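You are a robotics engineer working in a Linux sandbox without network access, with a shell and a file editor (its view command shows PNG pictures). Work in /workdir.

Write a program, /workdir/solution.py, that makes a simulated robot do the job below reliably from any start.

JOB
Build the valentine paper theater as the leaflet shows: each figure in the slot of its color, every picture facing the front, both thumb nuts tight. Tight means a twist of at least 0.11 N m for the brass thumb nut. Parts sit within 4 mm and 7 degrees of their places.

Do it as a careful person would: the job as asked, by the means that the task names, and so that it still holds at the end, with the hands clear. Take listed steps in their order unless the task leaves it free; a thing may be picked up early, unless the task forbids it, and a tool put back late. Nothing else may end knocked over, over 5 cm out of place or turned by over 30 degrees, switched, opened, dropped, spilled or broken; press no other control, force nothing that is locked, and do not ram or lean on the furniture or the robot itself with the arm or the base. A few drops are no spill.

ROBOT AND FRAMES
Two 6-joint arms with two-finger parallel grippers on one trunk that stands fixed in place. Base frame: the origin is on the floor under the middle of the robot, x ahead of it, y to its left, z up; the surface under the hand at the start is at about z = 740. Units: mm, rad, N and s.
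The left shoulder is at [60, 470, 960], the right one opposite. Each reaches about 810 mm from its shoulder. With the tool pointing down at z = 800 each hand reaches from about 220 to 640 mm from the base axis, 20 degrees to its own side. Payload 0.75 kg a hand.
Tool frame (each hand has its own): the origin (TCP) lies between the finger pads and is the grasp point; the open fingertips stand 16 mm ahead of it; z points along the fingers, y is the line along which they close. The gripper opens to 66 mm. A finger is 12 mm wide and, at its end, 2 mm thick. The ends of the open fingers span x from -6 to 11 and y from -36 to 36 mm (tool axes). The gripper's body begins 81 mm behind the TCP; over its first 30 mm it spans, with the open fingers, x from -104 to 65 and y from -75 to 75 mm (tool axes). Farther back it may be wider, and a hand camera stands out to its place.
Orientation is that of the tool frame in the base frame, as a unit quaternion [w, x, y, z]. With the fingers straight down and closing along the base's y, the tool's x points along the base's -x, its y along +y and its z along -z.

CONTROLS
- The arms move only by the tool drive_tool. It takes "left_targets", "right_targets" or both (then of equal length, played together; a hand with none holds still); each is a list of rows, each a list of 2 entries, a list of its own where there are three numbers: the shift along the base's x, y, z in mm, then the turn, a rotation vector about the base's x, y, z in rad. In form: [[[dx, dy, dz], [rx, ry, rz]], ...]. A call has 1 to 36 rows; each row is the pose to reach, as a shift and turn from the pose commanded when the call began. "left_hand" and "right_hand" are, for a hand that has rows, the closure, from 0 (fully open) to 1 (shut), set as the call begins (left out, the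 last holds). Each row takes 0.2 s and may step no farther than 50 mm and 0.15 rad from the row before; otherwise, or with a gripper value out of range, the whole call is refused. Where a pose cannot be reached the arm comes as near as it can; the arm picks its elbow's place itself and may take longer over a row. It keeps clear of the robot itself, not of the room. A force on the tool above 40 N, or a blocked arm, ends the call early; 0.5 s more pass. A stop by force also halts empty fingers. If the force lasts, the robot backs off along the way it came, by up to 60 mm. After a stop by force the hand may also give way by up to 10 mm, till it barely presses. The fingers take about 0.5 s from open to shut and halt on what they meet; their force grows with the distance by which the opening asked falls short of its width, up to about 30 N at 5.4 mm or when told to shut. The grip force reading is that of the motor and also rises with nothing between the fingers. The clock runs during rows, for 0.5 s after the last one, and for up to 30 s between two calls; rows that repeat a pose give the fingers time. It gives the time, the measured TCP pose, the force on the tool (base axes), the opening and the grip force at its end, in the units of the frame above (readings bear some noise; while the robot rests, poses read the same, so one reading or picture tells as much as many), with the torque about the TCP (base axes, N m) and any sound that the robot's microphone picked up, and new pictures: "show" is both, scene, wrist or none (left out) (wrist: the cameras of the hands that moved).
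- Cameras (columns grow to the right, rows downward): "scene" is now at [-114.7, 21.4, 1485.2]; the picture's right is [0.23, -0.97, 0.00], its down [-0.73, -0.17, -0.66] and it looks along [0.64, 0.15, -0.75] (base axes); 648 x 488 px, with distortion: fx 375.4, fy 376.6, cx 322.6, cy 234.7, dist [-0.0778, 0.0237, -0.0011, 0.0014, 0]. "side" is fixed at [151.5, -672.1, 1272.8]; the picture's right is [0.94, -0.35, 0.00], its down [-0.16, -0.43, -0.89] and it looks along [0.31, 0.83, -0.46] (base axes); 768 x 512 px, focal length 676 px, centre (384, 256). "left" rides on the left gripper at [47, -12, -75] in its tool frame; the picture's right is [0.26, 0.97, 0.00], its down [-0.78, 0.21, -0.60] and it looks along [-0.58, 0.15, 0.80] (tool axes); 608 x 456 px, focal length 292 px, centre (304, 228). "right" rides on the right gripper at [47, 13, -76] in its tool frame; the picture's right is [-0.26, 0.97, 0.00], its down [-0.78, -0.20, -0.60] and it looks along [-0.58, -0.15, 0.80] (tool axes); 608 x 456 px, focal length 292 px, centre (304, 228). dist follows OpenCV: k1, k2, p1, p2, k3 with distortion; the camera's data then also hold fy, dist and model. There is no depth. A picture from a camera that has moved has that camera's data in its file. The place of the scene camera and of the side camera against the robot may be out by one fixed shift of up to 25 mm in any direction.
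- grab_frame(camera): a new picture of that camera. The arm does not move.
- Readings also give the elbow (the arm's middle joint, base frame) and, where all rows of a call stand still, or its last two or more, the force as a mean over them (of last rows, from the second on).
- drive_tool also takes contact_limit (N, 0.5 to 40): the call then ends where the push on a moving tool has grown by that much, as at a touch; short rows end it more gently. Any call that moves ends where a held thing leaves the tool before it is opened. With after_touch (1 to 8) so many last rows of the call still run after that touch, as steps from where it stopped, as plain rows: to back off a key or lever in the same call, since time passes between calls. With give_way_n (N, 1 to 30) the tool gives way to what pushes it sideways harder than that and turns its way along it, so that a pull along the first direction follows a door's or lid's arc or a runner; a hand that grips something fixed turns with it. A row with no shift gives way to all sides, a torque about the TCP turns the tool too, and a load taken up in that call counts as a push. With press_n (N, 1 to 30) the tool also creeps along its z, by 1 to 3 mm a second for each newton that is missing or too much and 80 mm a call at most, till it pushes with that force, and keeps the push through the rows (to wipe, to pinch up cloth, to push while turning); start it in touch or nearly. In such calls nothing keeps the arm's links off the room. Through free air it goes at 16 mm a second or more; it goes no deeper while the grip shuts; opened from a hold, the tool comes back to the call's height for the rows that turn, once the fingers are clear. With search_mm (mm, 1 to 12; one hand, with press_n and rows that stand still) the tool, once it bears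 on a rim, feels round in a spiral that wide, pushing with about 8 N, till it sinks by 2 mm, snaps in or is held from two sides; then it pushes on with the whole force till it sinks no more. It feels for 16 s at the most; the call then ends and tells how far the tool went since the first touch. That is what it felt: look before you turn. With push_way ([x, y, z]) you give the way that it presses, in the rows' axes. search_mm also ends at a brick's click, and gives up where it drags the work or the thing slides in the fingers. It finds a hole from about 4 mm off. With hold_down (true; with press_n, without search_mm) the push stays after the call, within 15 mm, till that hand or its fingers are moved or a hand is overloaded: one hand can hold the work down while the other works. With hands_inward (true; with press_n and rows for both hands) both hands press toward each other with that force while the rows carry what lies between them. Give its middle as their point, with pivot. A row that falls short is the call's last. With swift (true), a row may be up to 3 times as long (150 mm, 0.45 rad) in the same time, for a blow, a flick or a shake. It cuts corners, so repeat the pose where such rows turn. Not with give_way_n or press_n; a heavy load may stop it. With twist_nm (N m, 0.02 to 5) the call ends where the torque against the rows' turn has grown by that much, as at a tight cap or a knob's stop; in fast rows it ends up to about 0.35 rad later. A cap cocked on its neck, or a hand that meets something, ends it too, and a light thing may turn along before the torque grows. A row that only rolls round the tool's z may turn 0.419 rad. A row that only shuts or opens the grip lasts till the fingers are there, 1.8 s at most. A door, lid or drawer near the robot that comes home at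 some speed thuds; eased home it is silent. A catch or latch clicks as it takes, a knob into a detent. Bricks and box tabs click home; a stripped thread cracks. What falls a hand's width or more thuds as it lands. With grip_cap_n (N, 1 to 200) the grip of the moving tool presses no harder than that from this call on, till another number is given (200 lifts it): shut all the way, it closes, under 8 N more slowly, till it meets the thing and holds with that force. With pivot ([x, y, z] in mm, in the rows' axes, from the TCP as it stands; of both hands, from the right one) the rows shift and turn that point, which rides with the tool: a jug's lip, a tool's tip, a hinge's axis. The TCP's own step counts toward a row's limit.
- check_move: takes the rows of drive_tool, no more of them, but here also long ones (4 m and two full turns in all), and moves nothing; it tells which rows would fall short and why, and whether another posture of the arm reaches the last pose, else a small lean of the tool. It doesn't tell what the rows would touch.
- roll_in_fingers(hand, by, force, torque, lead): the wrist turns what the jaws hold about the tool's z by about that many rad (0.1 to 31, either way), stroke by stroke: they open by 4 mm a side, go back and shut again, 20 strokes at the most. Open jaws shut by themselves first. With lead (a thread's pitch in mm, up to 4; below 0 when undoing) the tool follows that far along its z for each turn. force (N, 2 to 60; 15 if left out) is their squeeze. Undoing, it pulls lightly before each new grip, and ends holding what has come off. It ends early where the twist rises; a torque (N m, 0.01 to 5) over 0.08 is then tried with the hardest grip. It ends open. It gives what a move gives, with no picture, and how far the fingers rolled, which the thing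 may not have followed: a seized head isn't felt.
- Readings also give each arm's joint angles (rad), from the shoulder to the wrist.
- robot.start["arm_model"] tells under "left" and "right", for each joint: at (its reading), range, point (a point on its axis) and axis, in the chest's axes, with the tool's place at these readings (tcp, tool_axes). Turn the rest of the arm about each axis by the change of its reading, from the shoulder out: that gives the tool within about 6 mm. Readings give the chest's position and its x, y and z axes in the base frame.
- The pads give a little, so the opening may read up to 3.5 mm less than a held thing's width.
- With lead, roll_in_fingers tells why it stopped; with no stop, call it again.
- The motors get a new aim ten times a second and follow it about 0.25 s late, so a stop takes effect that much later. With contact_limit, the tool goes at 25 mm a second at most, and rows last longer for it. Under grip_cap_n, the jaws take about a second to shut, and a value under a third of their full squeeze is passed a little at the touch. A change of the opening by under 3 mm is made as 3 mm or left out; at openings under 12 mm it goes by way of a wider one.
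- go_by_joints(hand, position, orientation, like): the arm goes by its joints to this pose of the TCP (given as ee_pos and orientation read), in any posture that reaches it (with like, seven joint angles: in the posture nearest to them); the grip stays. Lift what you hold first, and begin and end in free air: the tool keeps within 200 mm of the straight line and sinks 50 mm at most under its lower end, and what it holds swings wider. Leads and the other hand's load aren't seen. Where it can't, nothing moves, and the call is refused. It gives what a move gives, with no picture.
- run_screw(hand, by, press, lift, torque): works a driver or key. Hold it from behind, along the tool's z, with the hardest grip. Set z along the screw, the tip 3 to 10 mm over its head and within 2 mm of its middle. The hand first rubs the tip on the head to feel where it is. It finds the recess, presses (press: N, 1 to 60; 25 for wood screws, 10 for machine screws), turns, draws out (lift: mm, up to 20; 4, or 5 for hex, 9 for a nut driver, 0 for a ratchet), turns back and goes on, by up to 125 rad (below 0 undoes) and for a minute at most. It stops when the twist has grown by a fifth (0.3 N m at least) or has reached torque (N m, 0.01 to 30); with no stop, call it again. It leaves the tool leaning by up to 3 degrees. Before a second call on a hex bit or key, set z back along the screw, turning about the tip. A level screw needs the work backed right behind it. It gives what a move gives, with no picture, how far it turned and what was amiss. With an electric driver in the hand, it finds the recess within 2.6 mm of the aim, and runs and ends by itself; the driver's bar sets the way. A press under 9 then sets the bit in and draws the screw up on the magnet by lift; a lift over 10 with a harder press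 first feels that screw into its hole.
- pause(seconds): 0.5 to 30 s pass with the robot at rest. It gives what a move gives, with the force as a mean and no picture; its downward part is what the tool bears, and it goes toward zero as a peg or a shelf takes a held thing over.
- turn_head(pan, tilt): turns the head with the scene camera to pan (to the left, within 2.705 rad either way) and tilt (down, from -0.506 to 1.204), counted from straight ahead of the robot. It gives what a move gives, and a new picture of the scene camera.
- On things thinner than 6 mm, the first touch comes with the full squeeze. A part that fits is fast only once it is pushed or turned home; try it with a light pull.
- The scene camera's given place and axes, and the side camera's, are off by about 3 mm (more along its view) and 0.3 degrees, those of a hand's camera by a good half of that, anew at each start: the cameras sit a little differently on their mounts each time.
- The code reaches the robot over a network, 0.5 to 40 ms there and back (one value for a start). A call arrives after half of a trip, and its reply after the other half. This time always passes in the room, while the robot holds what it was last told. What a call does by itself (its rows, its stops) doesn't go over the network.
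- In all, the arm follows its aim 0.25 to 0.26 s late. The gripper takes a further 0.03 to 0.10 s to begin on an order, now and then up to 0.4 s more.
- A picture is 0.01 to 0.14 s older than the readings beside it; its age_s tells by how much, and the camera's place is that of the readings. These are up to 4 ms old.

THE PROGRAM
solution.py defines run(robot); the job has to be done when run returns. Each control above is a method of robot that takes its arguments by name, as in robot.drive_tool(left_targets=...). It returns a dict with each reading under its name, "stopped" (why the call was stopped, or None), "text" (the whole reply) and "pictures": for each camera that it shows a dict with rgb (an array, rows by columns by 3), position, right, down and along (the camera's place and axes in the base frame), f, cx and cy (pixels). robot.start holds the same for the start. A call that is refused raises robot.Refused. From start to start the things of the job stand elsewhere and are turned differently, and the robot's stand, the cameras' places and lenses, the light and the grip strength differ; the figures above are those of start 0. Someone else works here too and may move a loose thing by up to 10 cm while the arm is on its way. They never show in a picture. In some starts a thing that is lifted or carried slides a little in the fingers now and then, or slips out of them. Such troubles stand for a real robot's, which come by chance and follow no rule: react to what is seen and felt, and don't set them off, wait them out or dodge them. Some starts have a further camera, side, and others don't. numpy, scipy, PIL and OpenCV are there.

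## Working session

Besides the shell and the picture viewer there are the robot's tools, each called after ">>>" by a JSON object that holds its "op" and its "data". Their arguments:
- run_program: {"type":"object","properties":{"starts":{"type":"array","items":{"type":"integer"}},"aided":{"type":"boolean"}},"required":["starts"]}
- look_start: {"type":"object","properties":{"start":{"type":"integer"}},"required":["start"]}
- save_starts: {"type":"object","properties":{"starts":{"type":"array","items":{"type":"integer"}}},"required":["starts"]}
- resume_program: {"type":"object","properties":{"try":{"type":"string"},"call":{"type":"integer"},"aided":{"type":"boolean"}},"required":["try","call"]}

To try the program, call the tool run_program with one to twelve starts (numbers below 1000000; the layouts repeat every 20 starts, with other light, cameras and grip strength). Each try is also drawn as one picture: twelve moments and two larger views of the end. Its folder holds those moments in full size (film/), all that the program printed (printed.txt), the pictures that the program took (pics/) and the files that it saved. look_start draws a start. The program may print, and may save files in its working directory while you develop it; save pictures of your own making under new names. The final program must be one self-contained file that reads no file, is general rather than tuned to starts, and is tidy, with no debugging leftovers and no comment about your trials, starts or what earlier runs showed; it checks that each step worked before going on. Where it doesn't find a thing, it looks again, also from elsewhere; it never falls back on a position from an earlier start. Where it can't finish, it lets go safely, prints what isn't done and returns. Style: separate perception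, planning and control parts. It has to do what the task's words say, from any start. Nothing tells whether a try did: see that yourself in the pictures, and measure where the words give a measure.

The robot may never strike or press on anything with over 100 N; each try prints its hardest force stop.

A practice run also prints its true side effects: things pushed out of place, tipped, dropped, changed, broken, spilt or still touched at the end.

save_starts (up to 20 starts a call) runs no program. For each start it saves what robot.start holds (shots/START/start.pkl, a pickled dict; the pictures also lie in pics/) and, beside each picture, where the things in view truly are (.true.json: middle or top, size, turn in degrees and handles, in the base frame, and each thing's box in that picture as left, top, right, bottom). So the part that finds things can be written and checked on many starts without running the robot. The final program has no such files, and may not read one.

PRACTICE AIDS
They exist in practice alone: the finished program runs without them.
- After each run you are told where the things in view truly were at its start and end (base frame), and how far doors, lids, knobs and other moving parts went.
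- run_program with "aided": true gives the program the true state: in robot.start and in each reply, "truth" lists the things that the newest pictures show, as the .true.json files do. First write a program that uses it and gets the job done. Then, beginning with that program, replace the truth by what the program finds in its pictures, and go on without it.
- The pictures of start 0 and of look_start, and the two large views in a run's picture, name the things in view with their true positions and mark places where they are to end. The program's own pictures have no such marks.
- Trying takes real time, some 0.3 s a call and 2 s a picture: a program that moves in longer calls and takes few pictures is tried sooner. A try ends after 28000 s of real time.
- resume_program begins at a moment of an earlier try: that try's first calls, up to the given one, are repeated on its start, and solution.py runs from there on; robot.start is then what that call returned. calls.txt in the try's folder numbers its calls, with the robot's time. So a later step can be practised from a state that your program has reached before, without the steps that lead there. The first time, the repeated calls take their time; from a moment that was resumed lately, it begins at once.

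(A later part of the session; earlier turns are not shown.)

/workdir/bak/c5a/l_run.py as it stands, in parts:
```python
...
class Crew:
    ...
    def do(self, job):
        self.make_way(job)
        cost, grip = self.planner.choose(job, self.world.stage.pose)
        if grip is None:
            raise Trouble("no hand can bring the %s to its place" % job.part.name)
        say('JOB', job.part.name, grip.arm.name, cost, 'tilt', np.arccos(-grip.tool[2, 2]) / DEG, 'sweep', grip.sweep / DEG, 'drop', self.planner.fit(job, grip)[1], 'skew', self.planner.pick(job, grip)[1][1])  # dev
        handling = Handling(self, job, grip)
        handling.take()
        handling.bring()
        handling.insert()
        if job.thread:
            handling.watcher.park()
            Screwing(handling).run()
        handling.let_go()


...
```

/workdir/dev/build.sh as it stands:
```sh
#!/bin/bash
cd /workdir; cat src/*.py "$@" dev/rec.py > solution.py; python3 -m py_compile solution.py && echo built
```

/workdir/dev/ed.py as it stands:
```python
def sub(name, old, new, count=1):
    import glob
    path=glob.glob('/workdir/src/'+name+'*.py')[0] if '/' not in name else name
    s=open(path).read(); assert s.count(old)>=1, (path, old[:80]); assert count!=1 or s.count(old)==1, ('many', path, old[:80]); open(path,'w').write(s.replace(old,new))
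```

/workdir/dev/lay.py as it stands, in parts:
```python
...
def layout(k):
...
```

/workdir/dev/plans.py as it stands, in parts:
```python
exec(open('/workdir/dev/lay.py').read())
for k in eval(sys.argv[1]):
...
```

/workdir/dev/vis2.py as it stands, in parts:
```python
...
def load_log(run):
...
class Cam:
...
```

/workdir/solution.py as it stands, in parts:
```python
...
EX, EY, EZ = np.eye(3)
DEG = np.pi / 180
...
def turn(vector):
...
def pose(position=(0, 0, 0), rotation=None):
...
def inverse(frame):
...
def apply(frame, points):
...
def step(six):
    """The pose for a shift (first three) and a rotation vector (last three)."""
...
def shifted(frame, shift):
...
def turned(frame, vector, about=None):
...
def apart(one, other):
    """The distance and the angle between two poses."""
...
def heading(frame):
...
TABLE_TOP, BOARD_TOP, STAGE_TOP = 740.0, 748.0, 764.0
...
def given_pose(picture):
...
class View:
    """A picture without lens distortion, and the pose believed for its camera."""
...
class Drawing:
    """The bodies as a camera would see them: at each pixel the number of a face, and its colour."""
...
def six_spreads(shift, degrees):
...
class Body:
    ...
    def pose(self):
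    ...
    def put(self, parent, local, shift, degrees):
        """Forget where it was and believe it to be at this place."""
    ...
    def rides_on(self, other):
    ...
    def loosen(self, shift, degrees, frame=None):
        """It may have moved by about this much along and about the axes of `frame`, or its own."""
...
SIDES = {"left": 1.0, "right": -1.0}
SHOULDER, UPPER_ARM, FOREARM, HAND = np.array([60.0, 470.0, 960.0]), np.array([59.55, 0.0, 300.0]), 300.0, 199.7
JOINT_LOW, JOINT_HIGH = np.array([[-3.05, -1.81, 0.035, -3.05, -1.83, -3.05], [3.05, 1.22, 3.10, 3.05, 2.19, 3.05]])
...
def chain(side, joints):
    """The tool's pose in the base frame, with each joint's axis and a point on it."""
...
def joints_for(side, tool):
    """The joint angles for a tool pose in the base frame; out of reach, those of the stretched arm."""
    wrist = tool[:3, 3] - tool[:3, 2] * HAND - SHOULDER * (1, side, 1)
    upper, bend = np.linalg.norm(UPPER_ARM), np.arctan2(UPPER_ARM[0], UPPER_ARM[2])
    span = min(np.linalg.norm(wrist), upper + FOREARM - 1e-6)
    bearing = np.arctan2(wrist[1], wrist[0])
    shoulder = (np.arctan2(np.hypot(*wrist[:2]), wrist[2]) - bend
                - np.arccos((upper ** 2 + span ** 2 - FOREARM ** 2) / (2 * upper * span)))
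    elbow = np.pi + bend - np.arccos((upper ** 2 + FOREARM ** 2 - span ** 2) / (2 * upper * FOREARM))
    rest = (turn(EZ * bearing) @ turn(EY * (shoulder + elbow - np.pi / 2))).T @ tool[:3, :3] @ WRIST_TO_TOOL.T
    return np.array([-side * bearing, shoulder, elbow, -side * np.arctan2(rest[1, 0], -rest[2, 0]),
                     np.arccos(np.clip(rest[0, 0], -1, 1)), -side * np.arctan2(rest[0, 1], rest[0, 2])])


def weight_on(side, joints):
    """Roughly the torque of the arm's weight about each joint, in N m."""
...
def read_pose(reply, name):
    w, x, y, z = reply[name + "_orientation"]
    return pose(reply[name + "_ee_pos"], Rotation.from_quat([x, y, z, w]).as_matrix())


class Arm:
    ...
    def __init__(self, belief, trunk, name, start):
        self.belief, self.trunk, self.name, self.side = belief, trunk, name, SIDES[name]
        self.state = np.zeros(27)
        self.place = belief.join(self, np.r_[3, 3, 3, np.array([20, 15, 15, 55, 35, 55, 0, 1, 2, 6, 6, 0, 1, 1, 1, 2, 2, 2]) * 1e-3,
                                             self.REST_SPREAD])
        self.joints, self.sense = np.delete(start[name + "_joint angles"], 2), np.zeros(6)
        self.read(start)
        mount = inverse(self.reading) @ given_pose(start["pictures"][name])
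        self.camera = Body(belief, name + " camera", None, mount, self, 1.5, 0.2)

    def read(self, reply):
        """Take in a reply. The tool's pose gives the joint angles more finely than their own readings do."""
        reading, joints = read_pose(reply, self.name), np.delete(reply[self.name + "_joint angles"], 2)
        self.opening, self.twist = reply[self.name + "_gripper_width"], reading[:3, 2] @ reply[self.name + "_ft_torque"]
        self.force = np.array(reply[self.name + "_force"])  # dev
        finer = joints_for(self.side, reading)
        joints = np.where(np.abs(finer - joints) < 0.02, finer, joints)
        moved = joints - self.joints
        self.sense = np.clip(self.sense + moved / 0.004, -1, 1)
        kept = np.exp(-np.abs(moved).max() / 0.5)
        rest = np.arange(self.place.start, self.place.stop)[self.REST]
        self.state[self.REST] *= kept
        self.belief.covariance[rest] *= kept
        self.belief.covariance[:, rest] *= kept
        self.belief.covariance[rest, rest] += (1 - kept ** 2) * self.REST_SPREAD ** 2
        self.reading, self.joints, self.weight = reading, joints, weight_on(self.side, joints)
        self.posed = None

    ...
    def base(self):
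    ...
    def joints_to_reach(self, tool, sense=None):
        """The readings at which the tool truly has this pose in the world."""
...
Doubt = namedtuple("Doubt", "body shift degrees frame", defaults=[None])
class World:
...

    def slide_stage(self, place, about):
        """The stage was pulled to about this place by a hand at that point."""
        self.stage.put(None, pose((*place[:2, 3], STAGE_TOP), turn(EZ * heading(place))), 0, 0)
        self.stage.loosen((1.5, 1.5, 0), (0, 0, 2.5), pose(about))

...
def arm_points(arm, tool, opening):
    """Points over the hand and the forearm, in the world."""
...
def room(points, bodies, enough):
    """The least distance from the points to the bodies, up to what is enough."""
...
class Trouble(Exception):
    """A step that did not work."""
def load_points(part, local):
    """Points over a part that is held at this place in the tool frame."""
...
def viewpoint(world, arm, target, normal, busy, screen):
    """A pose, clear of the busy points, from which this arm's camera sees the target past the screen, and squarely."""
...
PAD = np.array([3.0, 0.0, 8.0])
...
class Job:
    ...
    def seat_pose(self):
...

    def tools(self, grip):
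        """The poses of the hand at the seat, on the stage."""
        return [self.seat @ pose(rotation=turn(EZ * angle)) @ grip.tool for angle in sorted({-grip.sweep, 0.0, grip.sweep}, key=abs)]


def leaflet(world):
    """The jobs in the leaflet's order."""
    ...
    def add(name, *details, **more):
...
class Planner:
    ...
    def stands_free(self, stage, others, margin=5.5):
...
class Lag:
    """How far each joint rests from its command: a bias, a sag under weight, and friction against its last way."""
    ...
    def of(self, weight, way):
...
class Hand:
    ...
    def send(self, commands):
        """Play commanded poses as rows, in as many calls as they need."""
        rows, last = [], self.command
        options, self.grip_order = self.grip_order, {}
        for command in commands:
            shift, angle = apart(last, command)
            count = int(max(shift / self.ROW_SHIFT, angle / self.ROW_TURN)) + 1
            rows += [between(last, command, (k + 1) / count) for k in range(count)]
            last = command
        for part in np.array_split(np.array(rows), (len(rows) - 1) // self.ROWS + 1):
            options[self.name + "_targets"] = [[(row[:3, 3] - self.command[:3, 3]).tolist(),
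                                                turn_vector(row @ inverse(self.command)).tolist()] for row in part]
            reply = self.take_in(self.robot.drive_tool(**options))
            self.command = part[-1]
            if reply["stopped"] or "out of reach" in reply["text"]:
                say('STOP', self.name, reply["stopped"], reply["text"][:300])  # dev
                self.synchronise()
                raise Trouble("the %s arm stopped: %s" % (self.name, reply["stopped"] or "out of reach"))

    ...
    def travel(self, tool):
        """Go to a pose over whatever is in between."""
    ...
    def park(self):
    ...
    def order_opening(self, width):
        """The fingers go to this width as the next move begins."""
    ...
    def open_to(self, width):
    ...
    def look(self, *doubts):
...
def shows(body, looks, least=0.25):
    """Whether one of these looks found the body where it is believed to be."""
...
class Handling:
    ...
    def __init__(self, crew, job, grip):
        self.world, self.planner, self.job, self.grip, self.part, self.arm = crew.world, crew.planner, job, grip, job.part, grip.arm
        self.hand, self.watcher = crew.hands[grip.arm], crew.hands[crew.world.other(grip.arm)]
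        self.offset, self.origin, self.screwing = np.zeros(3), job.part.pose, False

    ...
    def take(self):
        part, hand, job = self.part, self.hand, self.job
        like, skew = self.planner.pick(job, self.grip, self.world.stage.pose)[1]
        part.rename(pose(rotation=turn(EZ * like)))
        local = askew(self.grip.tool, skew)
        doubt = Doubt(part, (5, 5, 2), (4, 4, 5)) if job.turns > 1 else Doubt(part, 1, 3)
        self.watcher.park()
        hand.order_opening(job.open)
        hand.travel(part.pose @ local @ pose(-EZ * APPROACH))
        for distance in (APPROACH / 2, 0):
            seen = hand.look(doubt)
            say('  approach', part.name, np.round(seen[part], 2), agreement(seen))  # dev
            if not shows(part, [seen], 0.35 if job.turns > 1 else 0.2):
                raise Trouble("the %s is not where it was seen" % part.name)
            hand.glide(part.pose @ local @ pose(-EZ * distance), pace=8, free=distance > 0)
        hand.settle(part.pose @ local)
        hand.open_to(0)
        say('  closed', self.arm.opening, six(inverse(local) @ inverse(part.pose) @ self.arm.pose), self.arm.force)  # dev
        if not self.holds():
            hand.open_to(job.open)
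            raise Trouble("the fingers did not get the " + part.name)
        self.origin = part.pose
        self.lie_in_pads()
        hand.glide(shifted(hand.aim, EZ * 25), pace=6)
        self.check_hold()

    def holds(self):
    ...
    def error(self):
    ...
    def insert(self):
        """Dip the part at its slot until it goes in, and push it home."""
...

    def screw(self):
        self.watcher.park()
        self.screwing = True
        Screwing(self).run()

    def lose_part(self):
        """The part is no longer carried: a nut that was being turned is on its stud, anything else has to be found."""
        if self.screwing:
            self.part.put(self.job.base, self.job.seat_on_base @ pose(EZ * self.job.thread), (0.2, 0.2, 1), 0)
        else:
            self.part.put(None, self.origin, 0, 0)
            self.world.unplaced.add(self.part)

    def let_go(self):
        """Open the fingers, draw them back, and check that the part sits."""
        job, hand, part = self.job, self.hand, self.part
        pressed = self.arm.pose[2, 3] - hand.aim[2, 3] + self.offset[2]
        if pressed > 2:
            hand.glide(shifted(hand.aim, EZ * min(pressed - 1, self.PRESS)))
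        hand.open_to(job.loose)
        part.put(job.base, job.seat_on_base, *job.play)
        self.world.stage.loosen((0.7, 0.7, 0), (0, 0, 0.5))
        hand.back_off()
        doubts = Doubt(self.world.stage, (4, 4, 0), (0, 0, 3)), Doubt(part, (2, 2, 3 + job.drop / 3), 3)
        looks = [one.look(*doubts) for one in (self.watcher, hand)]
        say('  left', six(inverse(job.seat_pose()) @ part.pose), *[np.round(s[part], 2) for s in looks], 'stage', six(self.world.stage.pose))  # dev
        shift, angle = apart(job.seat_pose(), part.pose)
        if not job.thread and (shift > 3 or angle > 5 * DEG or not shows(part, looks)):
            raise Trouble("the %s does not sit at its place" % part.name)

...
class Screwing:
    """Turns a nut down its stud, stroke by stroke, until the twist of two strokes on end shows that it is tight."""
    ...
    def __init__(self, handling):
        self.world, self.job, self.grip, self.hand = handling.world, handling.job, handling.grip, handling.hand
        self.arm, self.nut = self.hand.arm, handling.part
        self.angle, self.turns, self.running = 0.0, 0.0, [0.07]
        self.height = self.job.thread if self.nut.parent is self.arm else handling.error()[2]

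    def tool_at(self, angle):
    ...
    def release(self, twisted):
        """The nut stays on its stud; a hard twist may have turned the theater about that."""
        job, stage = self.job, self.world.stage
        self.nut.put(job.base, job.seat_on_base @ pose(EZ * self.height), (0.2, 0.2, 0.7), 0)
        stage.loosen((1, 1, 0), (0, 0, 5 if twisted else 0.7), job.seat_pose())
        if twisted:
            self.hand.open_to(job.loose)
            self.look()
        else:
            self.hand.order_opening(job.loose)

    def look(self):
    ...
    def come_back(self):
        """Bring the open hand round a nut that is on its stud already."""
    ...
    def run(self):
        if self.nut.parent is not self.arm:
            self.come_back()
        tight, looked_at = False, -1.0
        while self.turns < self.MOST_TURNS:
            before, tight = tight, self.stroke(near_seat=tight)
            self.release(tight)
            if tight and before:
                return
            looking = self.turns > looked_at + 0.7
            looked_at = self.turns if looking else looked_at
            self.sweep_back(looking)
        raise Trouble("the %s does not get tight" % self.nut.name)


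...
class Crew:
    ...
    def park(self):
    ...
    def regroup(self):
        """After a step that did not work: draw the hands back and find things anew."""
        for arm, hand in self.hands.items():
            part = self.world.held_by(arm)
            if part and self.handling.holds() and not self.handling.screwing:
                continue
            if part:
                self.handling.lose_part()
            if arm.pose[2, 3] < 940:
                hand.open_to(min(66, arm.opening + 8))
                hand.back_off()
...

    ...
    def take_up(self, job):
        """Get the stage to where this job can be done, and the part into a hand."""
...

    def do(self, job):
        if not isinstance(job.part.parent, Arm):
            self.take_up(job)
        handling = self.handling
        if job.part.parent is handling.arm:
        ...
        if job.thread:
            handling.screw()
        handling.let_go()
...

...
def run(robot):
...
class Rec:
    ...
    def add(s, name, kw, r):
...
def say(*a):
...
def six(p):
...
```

```bash
cd /workdir; cat > tmp/e.py <<'E'
exec(open('/workdir/dev/ed.py').read())
sub('k_','''    def screw(self):
        self.watcher.park()
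        self.screwing = True
        Screwing(self).run()

    def lose_part(self):
        """The part is no longer carried: a nut that was being turned is on its stud, anything else has to be found."""
        if self.screwing:
            self.part.put(self.job.base, self.job.seat_on_base @ pose(EZ * self.job.thread), (0.2, 0.2, 1), 0)
        else:
            self.part.put(None, self.origin, 0, 0)
            self.world.unplaced.add(self.part)

''','')
sub('k_','self.offset, self.origin, self.screwing = np.zeros(3), job.part.pose, False','self.offset, self.origin = np.zeros(3), job.part.pose')
sub('k_','''        self.arm, self.nut = self.hand.arm, handling.part
        self.angle, self.turns, self.running = 0.0, 0.0, [0.07]
        self.height = self.job.thread if self.nut.parent is self.arm else handling.error()[2]
''','''        self.arm, self.nut, self.watcher = self.hand.arm, handling.part, handling.watcher
        self.angle, self.turns, self.running = 0.0, 0.0, [0.07]
        self.height = self.job.thread if self.nut.parent is self.arm else handling.error()[2]
''')
sub('k_','''        """The nut stays on its stud; a hard twist may have turned the theater about that."""
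        job, stage = self.job, self.world.stage
        self.nut.put(job.base, job.seat_on_base @ pose(EZ * self.height), (0.2, 0.2, 0.7), 0)
        stage.loosen((1, 1, 0), (0, 0, 5 if twisted else 0.7), job.seat_pose())
        if twisted:
            self.hand.open_to(job.loose)
            self.look()
        else:
            self.hand.order_opening(job.loose)
''','''        """A hard twist may have turned the theater about the stud."""
        self.leave_on_stud()
        self.world.stage.loosen((1, 1, 0), (0, 0, 5 if twisted else 0.7), self.job.seat_pose())
        if twisted:
            self.hand.open_to(self.job.loose)
            self.look()
        else:
            self.hand.order_opening(self.job.loose)

    def leave_on_stud(self):
        self.nut.put(self.job.base, self.job.seat_on_base @ pose(EZ * self.height), (0.2, 0.2, 0.7), 0)
''')
sub('k_','''        if self.nut.parent is not self.arm:
            self.come_back()
''','''        self.watcher.park()
        if self.nut.parent is self.arm:
            self.leave_on_stud()
        else:
            self.come_back()
''')
sub('k_','''        shift, angle = apart(job.seat_pose(), part.pose)
        if not job.thread and (shift > 3 or angle > 5 * DEG or not shows(part, looks)):
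''','''        if not (job.sits() and shows(part, looks)):
''')
sub('i_','''    def tools(self, grip):''','''    def sits(self):
        shift, angle = apart(self.seat_pose(), self.part.pose)
        return shift < 3 and angle < 5 * DEG

    def tools(self, grip):''')
sub('g_','''    def slide_stage(''','''    def lose(self, part):
        part.put(None, part.pose, 0, 0)
        self.unplaced.add(part)

    def slide_stage(''')
sub('l_','''            if part and self.handling.holds() and not self.handling.screwing:
                continue
            if part:
                self.handling.lose_part()
''','''            if part and self.handling.holds():
                continue
            if part:
                self.world.lose(part)
''')
sub('l_','''    def do(self, job):
        if not isinstance(job.part.parent, Arm):
            self.take_up(job)
''','''    def inspect(self, job):
        """Look with each hand at a part on the stage. One that does not show there counts as lost."""
        part, looks = job.part, []
        target = apply(part.pose, (0, 0, part.shape.boxes[:, 1, 2].max() - 5))
        for arm, hand in self.hands.items():
            other = self.world.other(arm)
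            busy = arm_points(other, other.pose, 66)
            lookout = viewpoint(self.world, arm, target, EX, busy, busy)
            if lookout is not None:
                hand.order_opening(66)
                hand.travel(lookout)
            looks.append(hand.look(Doubt(self.world.stage, (4, 4, 0), (0, 0, 3)), Doubt(part, (2, 2, 6), 3)))
            hand.park()
        say('inspect', six(inverse(job.seat_pose()) @ part.pose), *[np.round(s[part], 2) for s in looks])  # dev
        if not shows(part, looks, 0.2):
            self.world.lose(part)
            raise Trouble("the %s is not on the stage" % part.name)

    def do(self, job):
        if job.part.parent is job.base:
            self.inspect(job)
            if job.sits() and not job.thread:
                return self.done.append(job)
        if not isinstance(job.part.parent, Arm):
            self.take_up(job)
''')
sub('l_','handling.screw()','Screwing(handling).run()')
E
python3 tmp/e.py
cat > dev/fake.py <<'E'
"""python dev/fake.py LAYOUT [events]: run solution.py on a crude stand-in robot. events: dict as text."""
import sys,os,runpy,copy
exec(open('/workdir/dev/lay.py').read())
K=int(sys.argv[1]); EV=eval(sys.argv[2]) if len(sys.argv)>2 else {}
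rng=np.random.default_rng(EV.get('seed',K))
class Fake:
    class Refused(Exception): pass
    def __init__(s):
        s.w,b,T,st=layout(K%20); w=s.w; s.t=0; s.jobs={j.part:j for j in leaflet(w)}; s.lag=Lag(); s.A={}; s.warned=set(); s.calls=0
        for n,a in w.arms.items():
            a.state[3:9]=rng.normal(size=6)*np.array([15,12,12,45,30,45])*1e-3; a.state[:3]=rng.normal(size=3)*2
            s.A[n]=dict(cmd=a.reading.copy(),q=a.joints.copy(),cq=a.joints.copy(),way=np.zeros(6),open=66.,held=None,twist=0.,wind=0.)
        s.cams={n:given_pose(p) for n,p in st['pictures'].items()}; s.lens={n:{k:p[k] for k in('f','cx','cy')} for n,p in st['pictures'].items()}
        s.size={n:p['rgb'].shape for n,p in st['pictures'].items()}; s.mount={n:a.camera.state.copy() for n,a in w.arms.items()}
        for a in w.arms.values(): a.camera.state=a.camera.state@step(rng.normal(size=6)*six_spreads(1,0.15))
        s.headtrue=w.trunk.pose@shifted(s.cams['scene'],rng.normal(size=3)*10); s.engaged={}; s.thread={}; s.tight={}; s.lifts={}
        s.start=s.reply(); s.start['pictures']={n:s.picture(n) for n in('scene','left','right')}
    def picture(s,n):
        w=s.w; drawn=w.drawn(); given=s.cams['scene'] if n=='scene' else chain(w.arms[n].side,s.A[n]['q'])[0]@s.mount[n]
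        if n!='scene':
            for f,side in zip(w.fingers,(1,-1)): f.put(w.arms[n],pose((0,side*s.A[n]['open']/2,0)),0,0)
            drawn=drawn+w.fingers
        v=View(dict(rgb=np.zeros(s.size[n],np.uint8),**s.lens[n]),Cam(s.headtrue if n=='scene' else w.arms[n].camera.pose))
        v.f*=2; v.centre=v.centre*2+0.5; v.width*=2; v.height*=2
        d=Drawing(v,drawn); im=cv2.resize(d.colours.astype(np.float32)[d.face],None,fx=.5,fy=.5,interpolation=cv2.INTER_AREA)
        im=np.clip(cv2.GaussianBlur(im,(0,0),0.6)+rng.normal(size=im.shape)*2,0,255).astype(np.uint8)
        return dict(rgb=im,position=given[:3,3],right=given[:3,0],down=given[:3,1],along=given[:3,2],**s.lens[n])
    def reply(s,text=''):
        r=dict(stopped=None,text=text,time=s.t,pictures={}); s.calls+=1
        for n,A in s.A.items():
            p=chain(SIDES[n],A['q'])[0]; x,y,z,ww=Rotation.from_matrix(p[:3,:3]).as_quat()
            r.update({n+'_ee_pos':p[:3,3].round(1),n+'_orientation':[ww,x,y,z],n+'_joint angles':np.insert(A['q'],2,0).round(3),n+'_gripper_width':A['open'],n+'_force':[0,0,0],n+'_ft_torque':np.array([0,0,-A['twist']+rng.normal()*0.025])})
        return r
    def grab_frame(s,camera): return dict(pictures={camera:s.picture(camera)})
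    def turn_head(s,pan,tilt): return dict(s.reply(),pictures={'scene':s.picture('scene')})
    def go_by_joints(s,hand,position,orientation,like):
        ww,x,y,z=orientation; s.row(hand,pose(position,Rotation.from_quat([x,y,z,ww]).as_matrix())); s.t+=2; return s.reply()
    def setq(s,n,q):
        a=s.w.arms[n]; s.A[n]['q']=a.joints=q; a.weight=weight_on(a.side,q); a.posed=None
    def force_pose(s,n,tool): s.setq(n,s.w.arms[n].joints_to_reach(tool))
    def warn(s,*a):
        if a[:3] not in s.warned: s.warned.add(a[:3]); print('  FAKE call',s.calls,*a,flush=True)
    def row(s,n,cmd):
        A,w=s.A[n],s.w; a=w.arms[n]; before=a.pose; cq=joints_for(a.side,cmd)
        if np.linalg.norm(cmd[:3,3]-cmd[:3,2]*HAND-SHOULDER*(1,a.side,1))>605.5 or (cq<JOINT_LOW).any() or (cq>JOINT_HIGH).any(): s.warn('REACH',n,s.calls,cq); return False
        if np.abs(cq-A['cq']).max()>0.7: s.warn('JUMP',n,s.calls,cq-A['cq'])
        moved=np.abs(cq-A['cq']).max()>1e-6
        A['way']=np.clip(A['way']+(cq-A['cq'])/0.004,-1,1); A['cq'],A['cmd']=cq,cmd
        if moved: s.setq(n,cq+s.lag.of(weight_on(a.side,cq),A['way'])+rng.normal(size=6)*0.0006)
        p=A['held']; A['twist']=0.
        if p is w.stage:
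            S=a.pose@A['rel']; w.stage.state=pose((*S[:2,3],STAGE_TOP),turn(EZ*heading(S)))
            if not Planner.stands_free(Planner,w.stage.pose,[w.board]+[q for q in w.parts.values() if q.parent is None],0): s.warn('STAGE HITS','','')
        elif p is not None and p in s.thread:
            d=-heading(a.pose@inverse(before)); j=s.jobs[p]; A['twist']=0.07
            s.thread[p]-=d/2/np.pi
            if s.thread[p]<0: A['wind']=min(A['wind']-s.thread[p]*2*np.pi*0.76,0.42); s.thread[p]=0; A['twist']+=A['wind']; s.tight[p.name]=round(A['wind'],2)
            p.state=j.seat_on_base@pose(EZ*s.thread[p])
            off=np.linalg.norm((apply(a.pose,PAD)-p.pose[:3,3])[:2])
            if off>7: s.warn('NUT OFF',n,'',off)
        elif p is not None:
            j=s.jobs[p]; like=min((pose(rotation=turn(EZ*2*np.pi*k/j.turns)) for k in range(j.turns)),key=lambda l:apart(p.pose@l,j.seat_pose())[1]); E=inverse(j.seat_pose())@p.pose@like; e=E[:3,3]
            if np.linalg.norm(e[:2])<10 and e[2]<j.depth:
                if not s.engaged.get(p) and np.abs(e[:2]).max()<(1.5 if j.turns>1 else 0.7): s.engaged[p]=True
                fix=np.r_[-e[:2],max(0,j.thread-e[2])] if s.engaged.get(p) else EZ*(j.depth-e[2])
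                s.force_pose(n,shifted(a.pose,j.seat_pose()[:3,:3]@fix))
            else: s.engaged[p]=False
            if p.name in EV.get('slide',{}) and p.pose[2,3]>A['z0']+20: p.state=pose(PAD)@step(np.array(EV['slide'].pop(p.name))*(1,1,1,DEG,DEG,DEG))@pose(-PAD)@p.state; s.warn('SLIDE',p.name,'')
            if p.name in EV.get('drop',{}) and p.pose[2,3]>A['z0']+20:
                s.warn('DROP',p.name,''); A['held']=None; A['open']=0.; p.put(None,eval(EV['drop'].pop(p.name)),0,0)
        for name in list(EV.get('move',{})):
            b=w.stage if name=='stage' else w.parts[name]
            if np.linalg.norm(b.pose[:3,3]-a.pose[:3,3])<EV['move'][name][3]:
                x,y,yaw,_=EV['move'].pop(name); b.state=shifted(turned(b.state,EZ*yaw*DEG),(x,y,0)); s.warn('MOVE',name,'')
        pts=arm_points(a,a.pose,A['open']); carried=A['held'] if A['held'] is not w.stage and A['held'] not in s.thread else None
        for b in w.drawn():
            if b is not A['held'] and not (A['held'] is w.stage and b.rides_on(w.stage)):
                r=room(pts,[b],1)
                if r<-1 and not (b is w.stage and A['open']<17 and r>-7): s.warn('TOUCH',n,b.name,round(r,1))
                if carried and not s.engaged.get(carried) and carried.pose[2,3]>A['z0']+16 and room(load_points(carried,carried.pose),[b],1)<-2 and apart(carried.pose,s.jobs[carried].seat_pose())[0]>s.jobs[carried].depth+3: s.warn('LOAD',carried.name,b.name)
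        o=w.other(a); d=cKDTree(arm_points(o,o.pose,s.A[o.name]['open'])).query(pts,distance_upper_bound=12)[0].min()
        if d<10: s.warn('ARMS','','',d)
        return True
    def grip(s,n,width):
        A,w=s.A[n],s.w; a=w.arms[n]; p=A['held']
        if p is not None and width>A['open']:
            A['held']=None; A['wind']=0
            if p is not w.stage and p not in s.thread:
                j=s.jobs[p]
                if s.engaged.get(p): p.put(j.base,j.seat_on_base@pose(EZ*(j.thread or EV.get('stuck',{}).pop(p.name,0))),0,0); s.thread.update({p:6.2} if j.thread else {})
                else: p.put(None,p.pose,0,0); print('  FAKE let go',p.name,six(p.pose))
        if A['held'] is None and width<A['open']:
            line=apply(a.pose,[PAD+EY*y+(dx,0,dz) for y in np.arange(-A['open']/2,A['open']/2,0.5) for dx,dz in((0,0),(0,4))])
            for p in list(w.parts.values())+[w.stage]:
                if room(line,[p],1)<0.3 and width<1:
                    j=s.jobs.get(p); by_stage=p is w.stage or (p.name.endswith('wall') and p.parent is w.stage and a.pose[2,3]<850)
                    A['open']=11.3 if by_stage else j.shut; A['held']=w.stage if by_stage else p; A['z0']=p.pose[2,3]; A['rel']=inverse(a.pose)@w.stage.pose
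                    if not by_stage and p not in s.thread:
                        L=inverse(a.pose)@p.pose; ax=min([x*sg for x in np.eye(3) for sg in(1,-1)] if not j.thread else [turn(EZ*k*np.pi/90)[0] for k in range(180)],key=lambda x:-(L[:3,:3]@x)[1]); d=L[:3,:3]@ax
                        L=pose(PAD,turn(np.cross(d,EY)))@pose(-PAD)@L; L[1,3]=0; s.engaged[p]=p.parent is not None; p.put(a,L,0,0)
                    return
        if A['held'] is None: A['open']=width
    def drive_tool(s,**kw):
        text=''
        for n,A in s.A.items():
            if n+'_targets' not in kw: continue
            rows=kw[n+'_targets']; assert 1<=len(rows)<=36; base=A['cmd'].copy(); last=base; p=A['held']
            if p is not None and p is not s.w.stage and s.jobs[p].thread and s.engaged.get(p) and p not in s.thread and abs(rows[-1][1][2])>0.1:
                s.thread[p]=6.2; p.put(s.jobs[p].base,s.jobs[p].seat_on_base@pose(EZ*6.2),0,0)
            if n+'_hand' in kw: s.grip(n,66*(1-kw[n+'_hand']))
            for sh,rv in rows:
                c=pose(base[:3,3]+sh,turn(np.array(rv))@base[:3,:3]); d=apart(last,c); last=c; assert d[0]<=50 and d[1]<=0.15,d
                s.t+=0.2
                if not s.row(n,c): text='out of reach'; break
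        s.t+=0.5; return s.reply(text)
d=f'/workdir/tmp/fake{K}'; os.makedirs(d,exist_ok=True); os.chdir(d)
F=Fake(); g=runpy.run_path('/workdir/solution.py'); g['run'](F)
print('layout',K,'calls',F.calls,'time',round(F.t),'not seated:',[p.name for p,j in F.jobs.items() if p.parent is not j.base or not j.sits()],F.tight,'stage',six(F.w.stage.pose),'cpu',round(time.process_time()))
E
export OMP_NUM_THREADS=1 OPENBLAS_NUM_THREADS=1; dev/build.sh; (timeout 560 python3 dev/fake.py 18 > tmp/f1.txt 2>&1 & timeout 560 python3 dev/fake.py 1 > tmp/f2.txt 2>&1; wait); tail -n 25 tmp/f1.txt tmp/f2.txt | cut -c1-220
```

```text
built
==> tmp/f1.txt <==
  FAKE call 258 TOUCH left left nut -5.7
Trouble: the fingers did not get the left nut
Trouble: the fingers did not get the left nut
Trouble: the fingers did not get the left nut
Trouble: the fingers did not get the left nut
Trouble: the fingers did not get the left nut
Trouble: gave up
  FAKE call 321 LOAD left wall roof
  FAKE call 321 LOAD left wall left nut
Not done: left nut, right nut, bush, heart
layout 18 calls 323 time 726 not seated: ['left wall', 'left nut', 'right nut', 'bush', 'heart'] {} stage [ 41.   0. 764.   0.   0.   0.] cpu 130

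==> tmp/f2.txt <==
  FAKE let go roof [-107.8    0.2  754.7    0.3   -0.1 -180. ]
Trouble: the fingers did not get the stage
  FAKE call 85 TOUCH left stage -7.2
Trouble: the fingers did not get the stage
  FAKE call 302 TOUCH left left nut -6.0
Trouble: the fingers did not get the left nut
Trouble: the fingers did not get the left nut
Trouble: the fingers did not get the left nut
Trouble: the fingers did not get the left nut
Trouble: the fingers did not get the left nut
Trouble: gave up
  FAKE call 345 LOAD left wall roof
  FAKE call 345 LOAD left wall left nut
Not done: left nut, right nut, bush, heart
layout 1 calls 347 time 778 not seated: ['left wall', 'left nut', 'right nut', 'bush', 'heart'] {} stage [-12.7 -15.4 764.    0.    0.    0.2] cpu 185
```

```bash
cd /workdir; sed -i 's/for dx,dz in((0,0),(0,4))/for dx,dz in((0,0),(0,4),(0,7.5))/; s/for p in list(w.parts.values())+\[w.stage\]:/for p in list(w.parts.values())[::-1]+[w.stage]:/' dev/fake.py; export OMP_NUM_THREADS=1 OPENBLAS_NUM_THREADS=1; (timeout 570 python3 dev/fake.py 18 > tmp/f1.txt 2>&1 & timeout 570 python3 dev/fake.py 1 > tmp/f2.txt 2>&1; wait); tail -n 25 tmp/f1.txt tmp/f2.txt | cut -c1-220; grep -E "JOB|lookout|PULL" tmp/fake1/out.txt | cut -c1-100 | tail -22
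```

```text
==> tmp/f1.txt <==
Trouble: the left nut does not get tight
Trouble: the left nut does not get tight
Trouble: the left nut does not get tight
Trouble: the left nut does not get tight
Trouble: the left nut does not get tight
Trouble: gave up
Not done: left nut, right nut, bush, heart
layout 18 calls 3128 time 4924 not seated: ['right nut', 'bush', 'heart'] {'left nut': 0.42} stage [ 41.   0. 764.   0.   0.   0.] cpu 167

==> tmp/f2.txt <==
  FAKE let go roof [-107.8    0.2  754.7    0.3   -0.1 -180. ]
Trouble: the green flat does not go in
Trouble: the left nut does not get tight
Trouble: the left nut does not get tight
Trouble: the left nut does not get tight
Trouble: the left nut does not get tight
Trouble: the left nut does not get tight
Trouble: gave up
Not done: left nut, right nut, bush, heart
layout 1 calls 3176 time 4876 not seated: ['right nut', 'bush', 'heart'] {'left nut': 0.42} stage [-13.7 -15.9 764.    0.    0.    0.2] cpu 215
161   lookout [-250.84  -25.46   63.51]
177 JOB left wall left 0.0 tilt 25.0 sweep 0.0 drop 0 skew 0
190   lookout [-103.39 -229.95   63.51]
206 JOB right wall right 0.0 tilt 25.0 sweep 0.0 drop 0 skew 0
219   lookout [-115.79  245.64  149.5 ]
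235 JOB blue flat right 0.76 tilt 38.0 sweep 0.0 drop 0 skew 0
248   lookout [-134.91  165.35   53.48]
269 JOB green flat left 0.7 tilt 30.0 sweep 0.0 drop 5 skew 0
280   lookout [-137.87 -170.67   16.17]
365   lookout [-137.85 -170.69   16.2 ]
407 JOB pink flat right 0.58 tilt 30.0 sweep 0.0 drop 5 skew 0
418   lookout [-176.84   68.08   13.82]
439 JOB red flat left 0.47 tilt 30.0 sweep 0.0 drop 5 skew 0
452   lookout [-153.15 -111.58   13.94]
473 JOB roof left 0.3 tilt 30.0 sweep 0.0 drop 0 skew 0
486   lookout [  23.24 -218.17   16.14]
503 JOB left nut left 1.13 tilt 8.0 sweep 54.0 drop 0 skew 0
515   lookout [-216.75   34.02   16.14]
900 JOB left nut left 1.12 tilt 8.0 sweep 54.0 drop 0 skew 0
1540 JOB left nut left 1.12 tilt 8.0 sweep 54.0 drop 0 skew 0
2188 JOB left nut left 1.12 tilt 8.0 sweep 54.0 drop 0 skew 0
2836 JOB left nut left 1.12 tilt 8.0 sweep 54.0 drop 0 skew 0
```

```bash
cd /workdir; sed -i "s/np.array(\[0,0,-A\['twist'\]/np.array([0,0,A['twist']/" dev/fake.py; grep -n "JOB green" -A22 tmp/fake1/out.txt | cut -c1-190
```

```text
133:269 JOB green flat left 0.7 tilt 30.0 sweep 0.0 drop 5 skew 0
134-272   approach green flat [173.     0.92] 0.91
135-274   approach green flat [172.     0.92] 0.9
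136-276   closed 1.8 [-0.7  0.4  0.3 -0.1 -0.  -0.1] [0 0 0]
137-280   lookout [-137.87 -170.67   16.17]
138-283   measure [ -0.6  -0.1 131.   -0.1  -0.1  -0. ] grip [ 0.5  0.  -0.3  0.1  0.1  0. ] F [0 0 0] [213.     0.92] [169.    0.9] 0.87 0.91
139-286   measure [ -0.2  -0.4 123.9  -0.1  -0.   -0.1] grip [ 0.4  0.  -0.2  0.1  0.2  0. ] F [0 0 0] [209.     0.91] [171.    0.9] 0.87 0.9
140-287     peck [-0. -0.] [-1.51  0.19 -0.18] [0 0 0]
141-288      lower 113.0 [ -1.19   0.9  118.8 ] [0 0 0]
142-290   measure [ -1.4   1.1 118.6   0.6   0.8  -0. ] grip [ 0.4  0.  -0.3  0.1  0.1 -0. ] F [0 0 0] [202.     0.92] [163.    0.9] 0.87 0.91
143-291     peck [ 0.15 -0.  ] [-0.03  0.01 -3.68] [0 0 0]
144-292      lower 111.82 [ -0.05  -0.03 112.05] [0 0 0]
145-293      lower 104.88 [ -0.08   0.01 116.17] [0 0 0]
146-295   measure [ -0.   -0.2 116.3  -0.8  -0.8   0.1] grip [ 0.5  0.  -0.3  0.1  0.2 -0. ] F [0 0 0] [203.     0.92] [168.    0.9] 0.87 0.9
147-295     NOT HOME
148-296     peck [0.3 0.3] [ 1.85  0.41 -0.36] [0 0 0]
149-298   measure [  1.7   0.7 118.6   0.   -0.1   0. ] grip [ 0.5  0.  -0.3  0.1  0.1 -0. ] F [0 0 0] [207.     0.92] [163.     0.91] 0.87 0.9
150-299     peck [-0.    0.15] [-0.05 -0.   -3.07] [0 0 0]
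151-300      lower 112.43 [ -0.08   0.01 113.24] [0 0 0]
152-301      lower 106.67 [  1.62  -1.65 119.01] [0 0 0]
153-303   measure [  1.7  -2.  119.   -0.9  -0.9   0. ] grip [ 0.6  0.  -0.2  0.1  0.1 -0. ] F [0 0 0] [206.     0.92] [168.     0.91] 0.87 0.89
154-303     NOT HOME
155-304     peck [-0.    0.15] [-0.8   0.25 -0.29] [0 0 0]
```

```bash
cd /workdir; export OMP_NUM_THREADS=1 OPENBLAS_NUM_THREADS=1; cat > tmp/t.py <<'E'
exec(open('/workdir/dev/vis2.py').read())
L=load_log('/workdir/tmp/fake1')
for k in range(286,302):
    n,kw,r=L[k]
    if 'left_targets' in kw: print(k,len(kw['left_targets']),np.array(kw['left_targets'][-1]).ravel().round(3),r['left_ee_pos'],r['left_joint angles'].round(3))
E
python3 tmp/t.py
```

```text
287 5 [ 1.67  2.1  -1.8  -0.01 -0.01  0.01] [ 463.4   23.8 1013.4] [0.69 0.64 0.   0.88 0.47 1.27 2.2 ]
288 3 [-0.09 -0.06 -2.05 -0.   -0.   -0.  ] [ 463.8   24.5 1013.4] [0.69 0.64 0.   0.88 0.47 1.27 2.2 ]
291 10 [ 1.31  1.33 11.73 -0.01 -0.01  0.  ] [ 464.    24.6 1010. ] [0.69 0.63 0.   0.92 0.47 1.23 2.19]
292 3 [ 0.04 -0.29 -3.13 -0.   -0.    0.  ] [ 463.9   24.6 1006.7] [0.69 0.62 0.   0.93 0.47 1.22 2.18]
293 4 [  0.81  -0.71 -13.08   0.01   0.01   0.  ] [ 462.4   26.3 1010.5] [0.69 0.6  0.   0.97 0.48 1.19 2.17]
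296 12 [-0.33  1.89 16.63 -0.01 -0.01 -0.  ] [ 465.4   25.5 1013.1] [0.69 0.63 0.   0.91 0.47 1.24 2.19]
299 10 [-4.12 -3.3  -0.16 -0.    0.   -0.01] [ 463.8   24.9 1010.4] [0.69 0.62 0.   0.93 0.47 1.22 2.19]
300 3 [ 0.21 -0.14 -3.02 -0.   -0.    0.  ] [ 463.8   24.9 1007.7] [0.69 0.62 0.   0.94 0.48 1.21 2.18]
301 4 [  0.78  -0.48 -10.55   0.01   0.01   0.  ] [ 463.8   24.9 1013.2] [0.69 0.61 0.   0.95 0.48 1.2  2.17]
```

```bash
cd /workdir; sed -i 's/            else: s.engaged\[p\]=False/            elif e[2]>j.depth+3 or np.linalg.norm(e[:2])>10: s.engaged[p]=False/' dev/fake.py; export OMP_NUM_THREADS=1 OPENBLAS_NUM_THREADS=1; (timeout 570 python3 dev/fake.py 18 > tmp/f1.txt 2>&1 & timeout 570 python3 dev/fake.py 6 > tmp/f2.txt 2>&1; wait); tail -n 25 tmp/f1.txt tmp/f2.txt | cut -c1-220; grep -E "JOB|lookout|PULL" tmp/fake18/out.txt | cut -c1-100 | tail -12; grep stroke tmp/fake18/out.txt | tail -12 | cut -c1-200
```

```text
==> tmp/f1.txt <==
  FAKE call 361 TOUCH right roof -4.0
  FAKE call 455 TOUCH right stage -1.7
The theater is built.
layout 18 calls 479 time 1125 not seated: [] {'left nut': np.float64(0.28), 'right nut': np.float64(0.37)} stage [ 41.   0. 764.   0.   0.   0.] cpu 110

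==> tmp/f2.txt <==
/workdir/solution.py:1366: RuntimeWarning: invalid value encountered in scalar multiply
  return cheapest(sorted(options, key=lambda option: job.picks.get((id(grip), option), 0) * (job.turns > 1)), terms)
  FAKE let go roof [-107.9    0.7  754.8   -0.     0.3   -0.1]
  FAKE call 24 TOUCH right roof -3.7
  FAKE let go roof [-108.3    0.1  754.    -0.    -0.    -0.1]
  FAKE call 44 TOUCH left stage -7.6
  FAKE call 66 TOUCH right stage -7.9
  FAKE call 74 TOUCH right board -2.1
  FAKE call 91 TOUCH left puppy -1.2
  FAKE call 111 TOUCH left left wall -3.4
  FAKE call 415 TOUCH left roof -1.7
  FAKE call 492 TOUCH right red flat -1.0
  FAKE call 641 TOUCH left red flat -1.5
The theater is built.
layout 6 calls 658 time 1526 not seated: [] {'left nut': np.float64(0.37), 'right nut': np.float64(0.37)} stage [ 40.9   0.8 764.    0.    0.   -0. ] cpu 169
309 JOB red flat left 0.58 tilt 30.0 sweep 0.0 drop 5 skew 0
322   lookout [-148.65  -57.93   12.14]
344 JOB roof right 0.25 tilt 20.0 sweep 0.0 drop 0 skew 0
355   lookout [ 23.75 218.11  16.21]
372 JOB left nut left 1.82 tilt 16.0 sweep 36.0 drop 0 skew 0
384   lookout [-216.84   33.22   16.69]
503 JOB right nut right 0.71 tilt 0.0 sweep 144.0 drop 0 skew 0
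514   lookout [-47.22 296.92  75.53]
619 JOB bush right 1.58 tilt 50.0 sweep 0.0 drop 0 skew 0
631   lookout [-243.34  176.58   75.51]
647 JOB heart left 0.12 tilt 38.0 sweep 0.0 drop 0 skew 0
661   lookout [-144.76  -55.67   39.31]
490     stroke 6.27 height 0.0 [0.07 0.07 0.37 0.41] off [0.5 0.6 2.8] 23 [0 0 0]
496     stroke 6.33 height 0.0 [0.13 0.32 0.33] off [1.  0.5 3.3] 23 [0 0 0]
526     stroke 0.4 height 5.6 [0.03] off [0.3 0.  1.4] 23 [0 0 0]
534     stroke 1.2 height 4.8 [0.04] off [0.4 0.1 0.9] 23 [0 0 0]
542     stroke 2.0 height 4.0 [0.06] off [0.3 0.1 2.8] 23 [0 0 0]
550     stroke 2.8 height 3.2 [0.09] off [0.1 0.  3.1] 23 [0 0 0]
558     stroke 3.6 height 2.4 [0.07] off [0.2 0.3 4.2] 23 [0 0 0]
566     stroke 4.4 height 1.6 [0.11] off [0.3 0.  5.3] 23 [0 0 0]
574     stroke 5.2 height 0.8 [0.09] off [0.1 0.1 5.3] 23 [0 0 0]
591     stroke 6.0 height 0.0 [0.09 0.07 0.02 0.07 0.05 0.09 0.08 0.07 0.1  0.09 0.04] off [1.  0.8 9.8] 23 [0 0 0]
603     stroke 6.27 height 0.0 [0.08 0.07 0.05 0.06 0.32 0.4 ] off [0.6 0.7 6.2] 23 [0 0 0]
612     stroke 6.35 height 0.0 [0.13 0.25 0.35 0.43] off [0.5 0.2 5.7] 23 [0 0 0]
```

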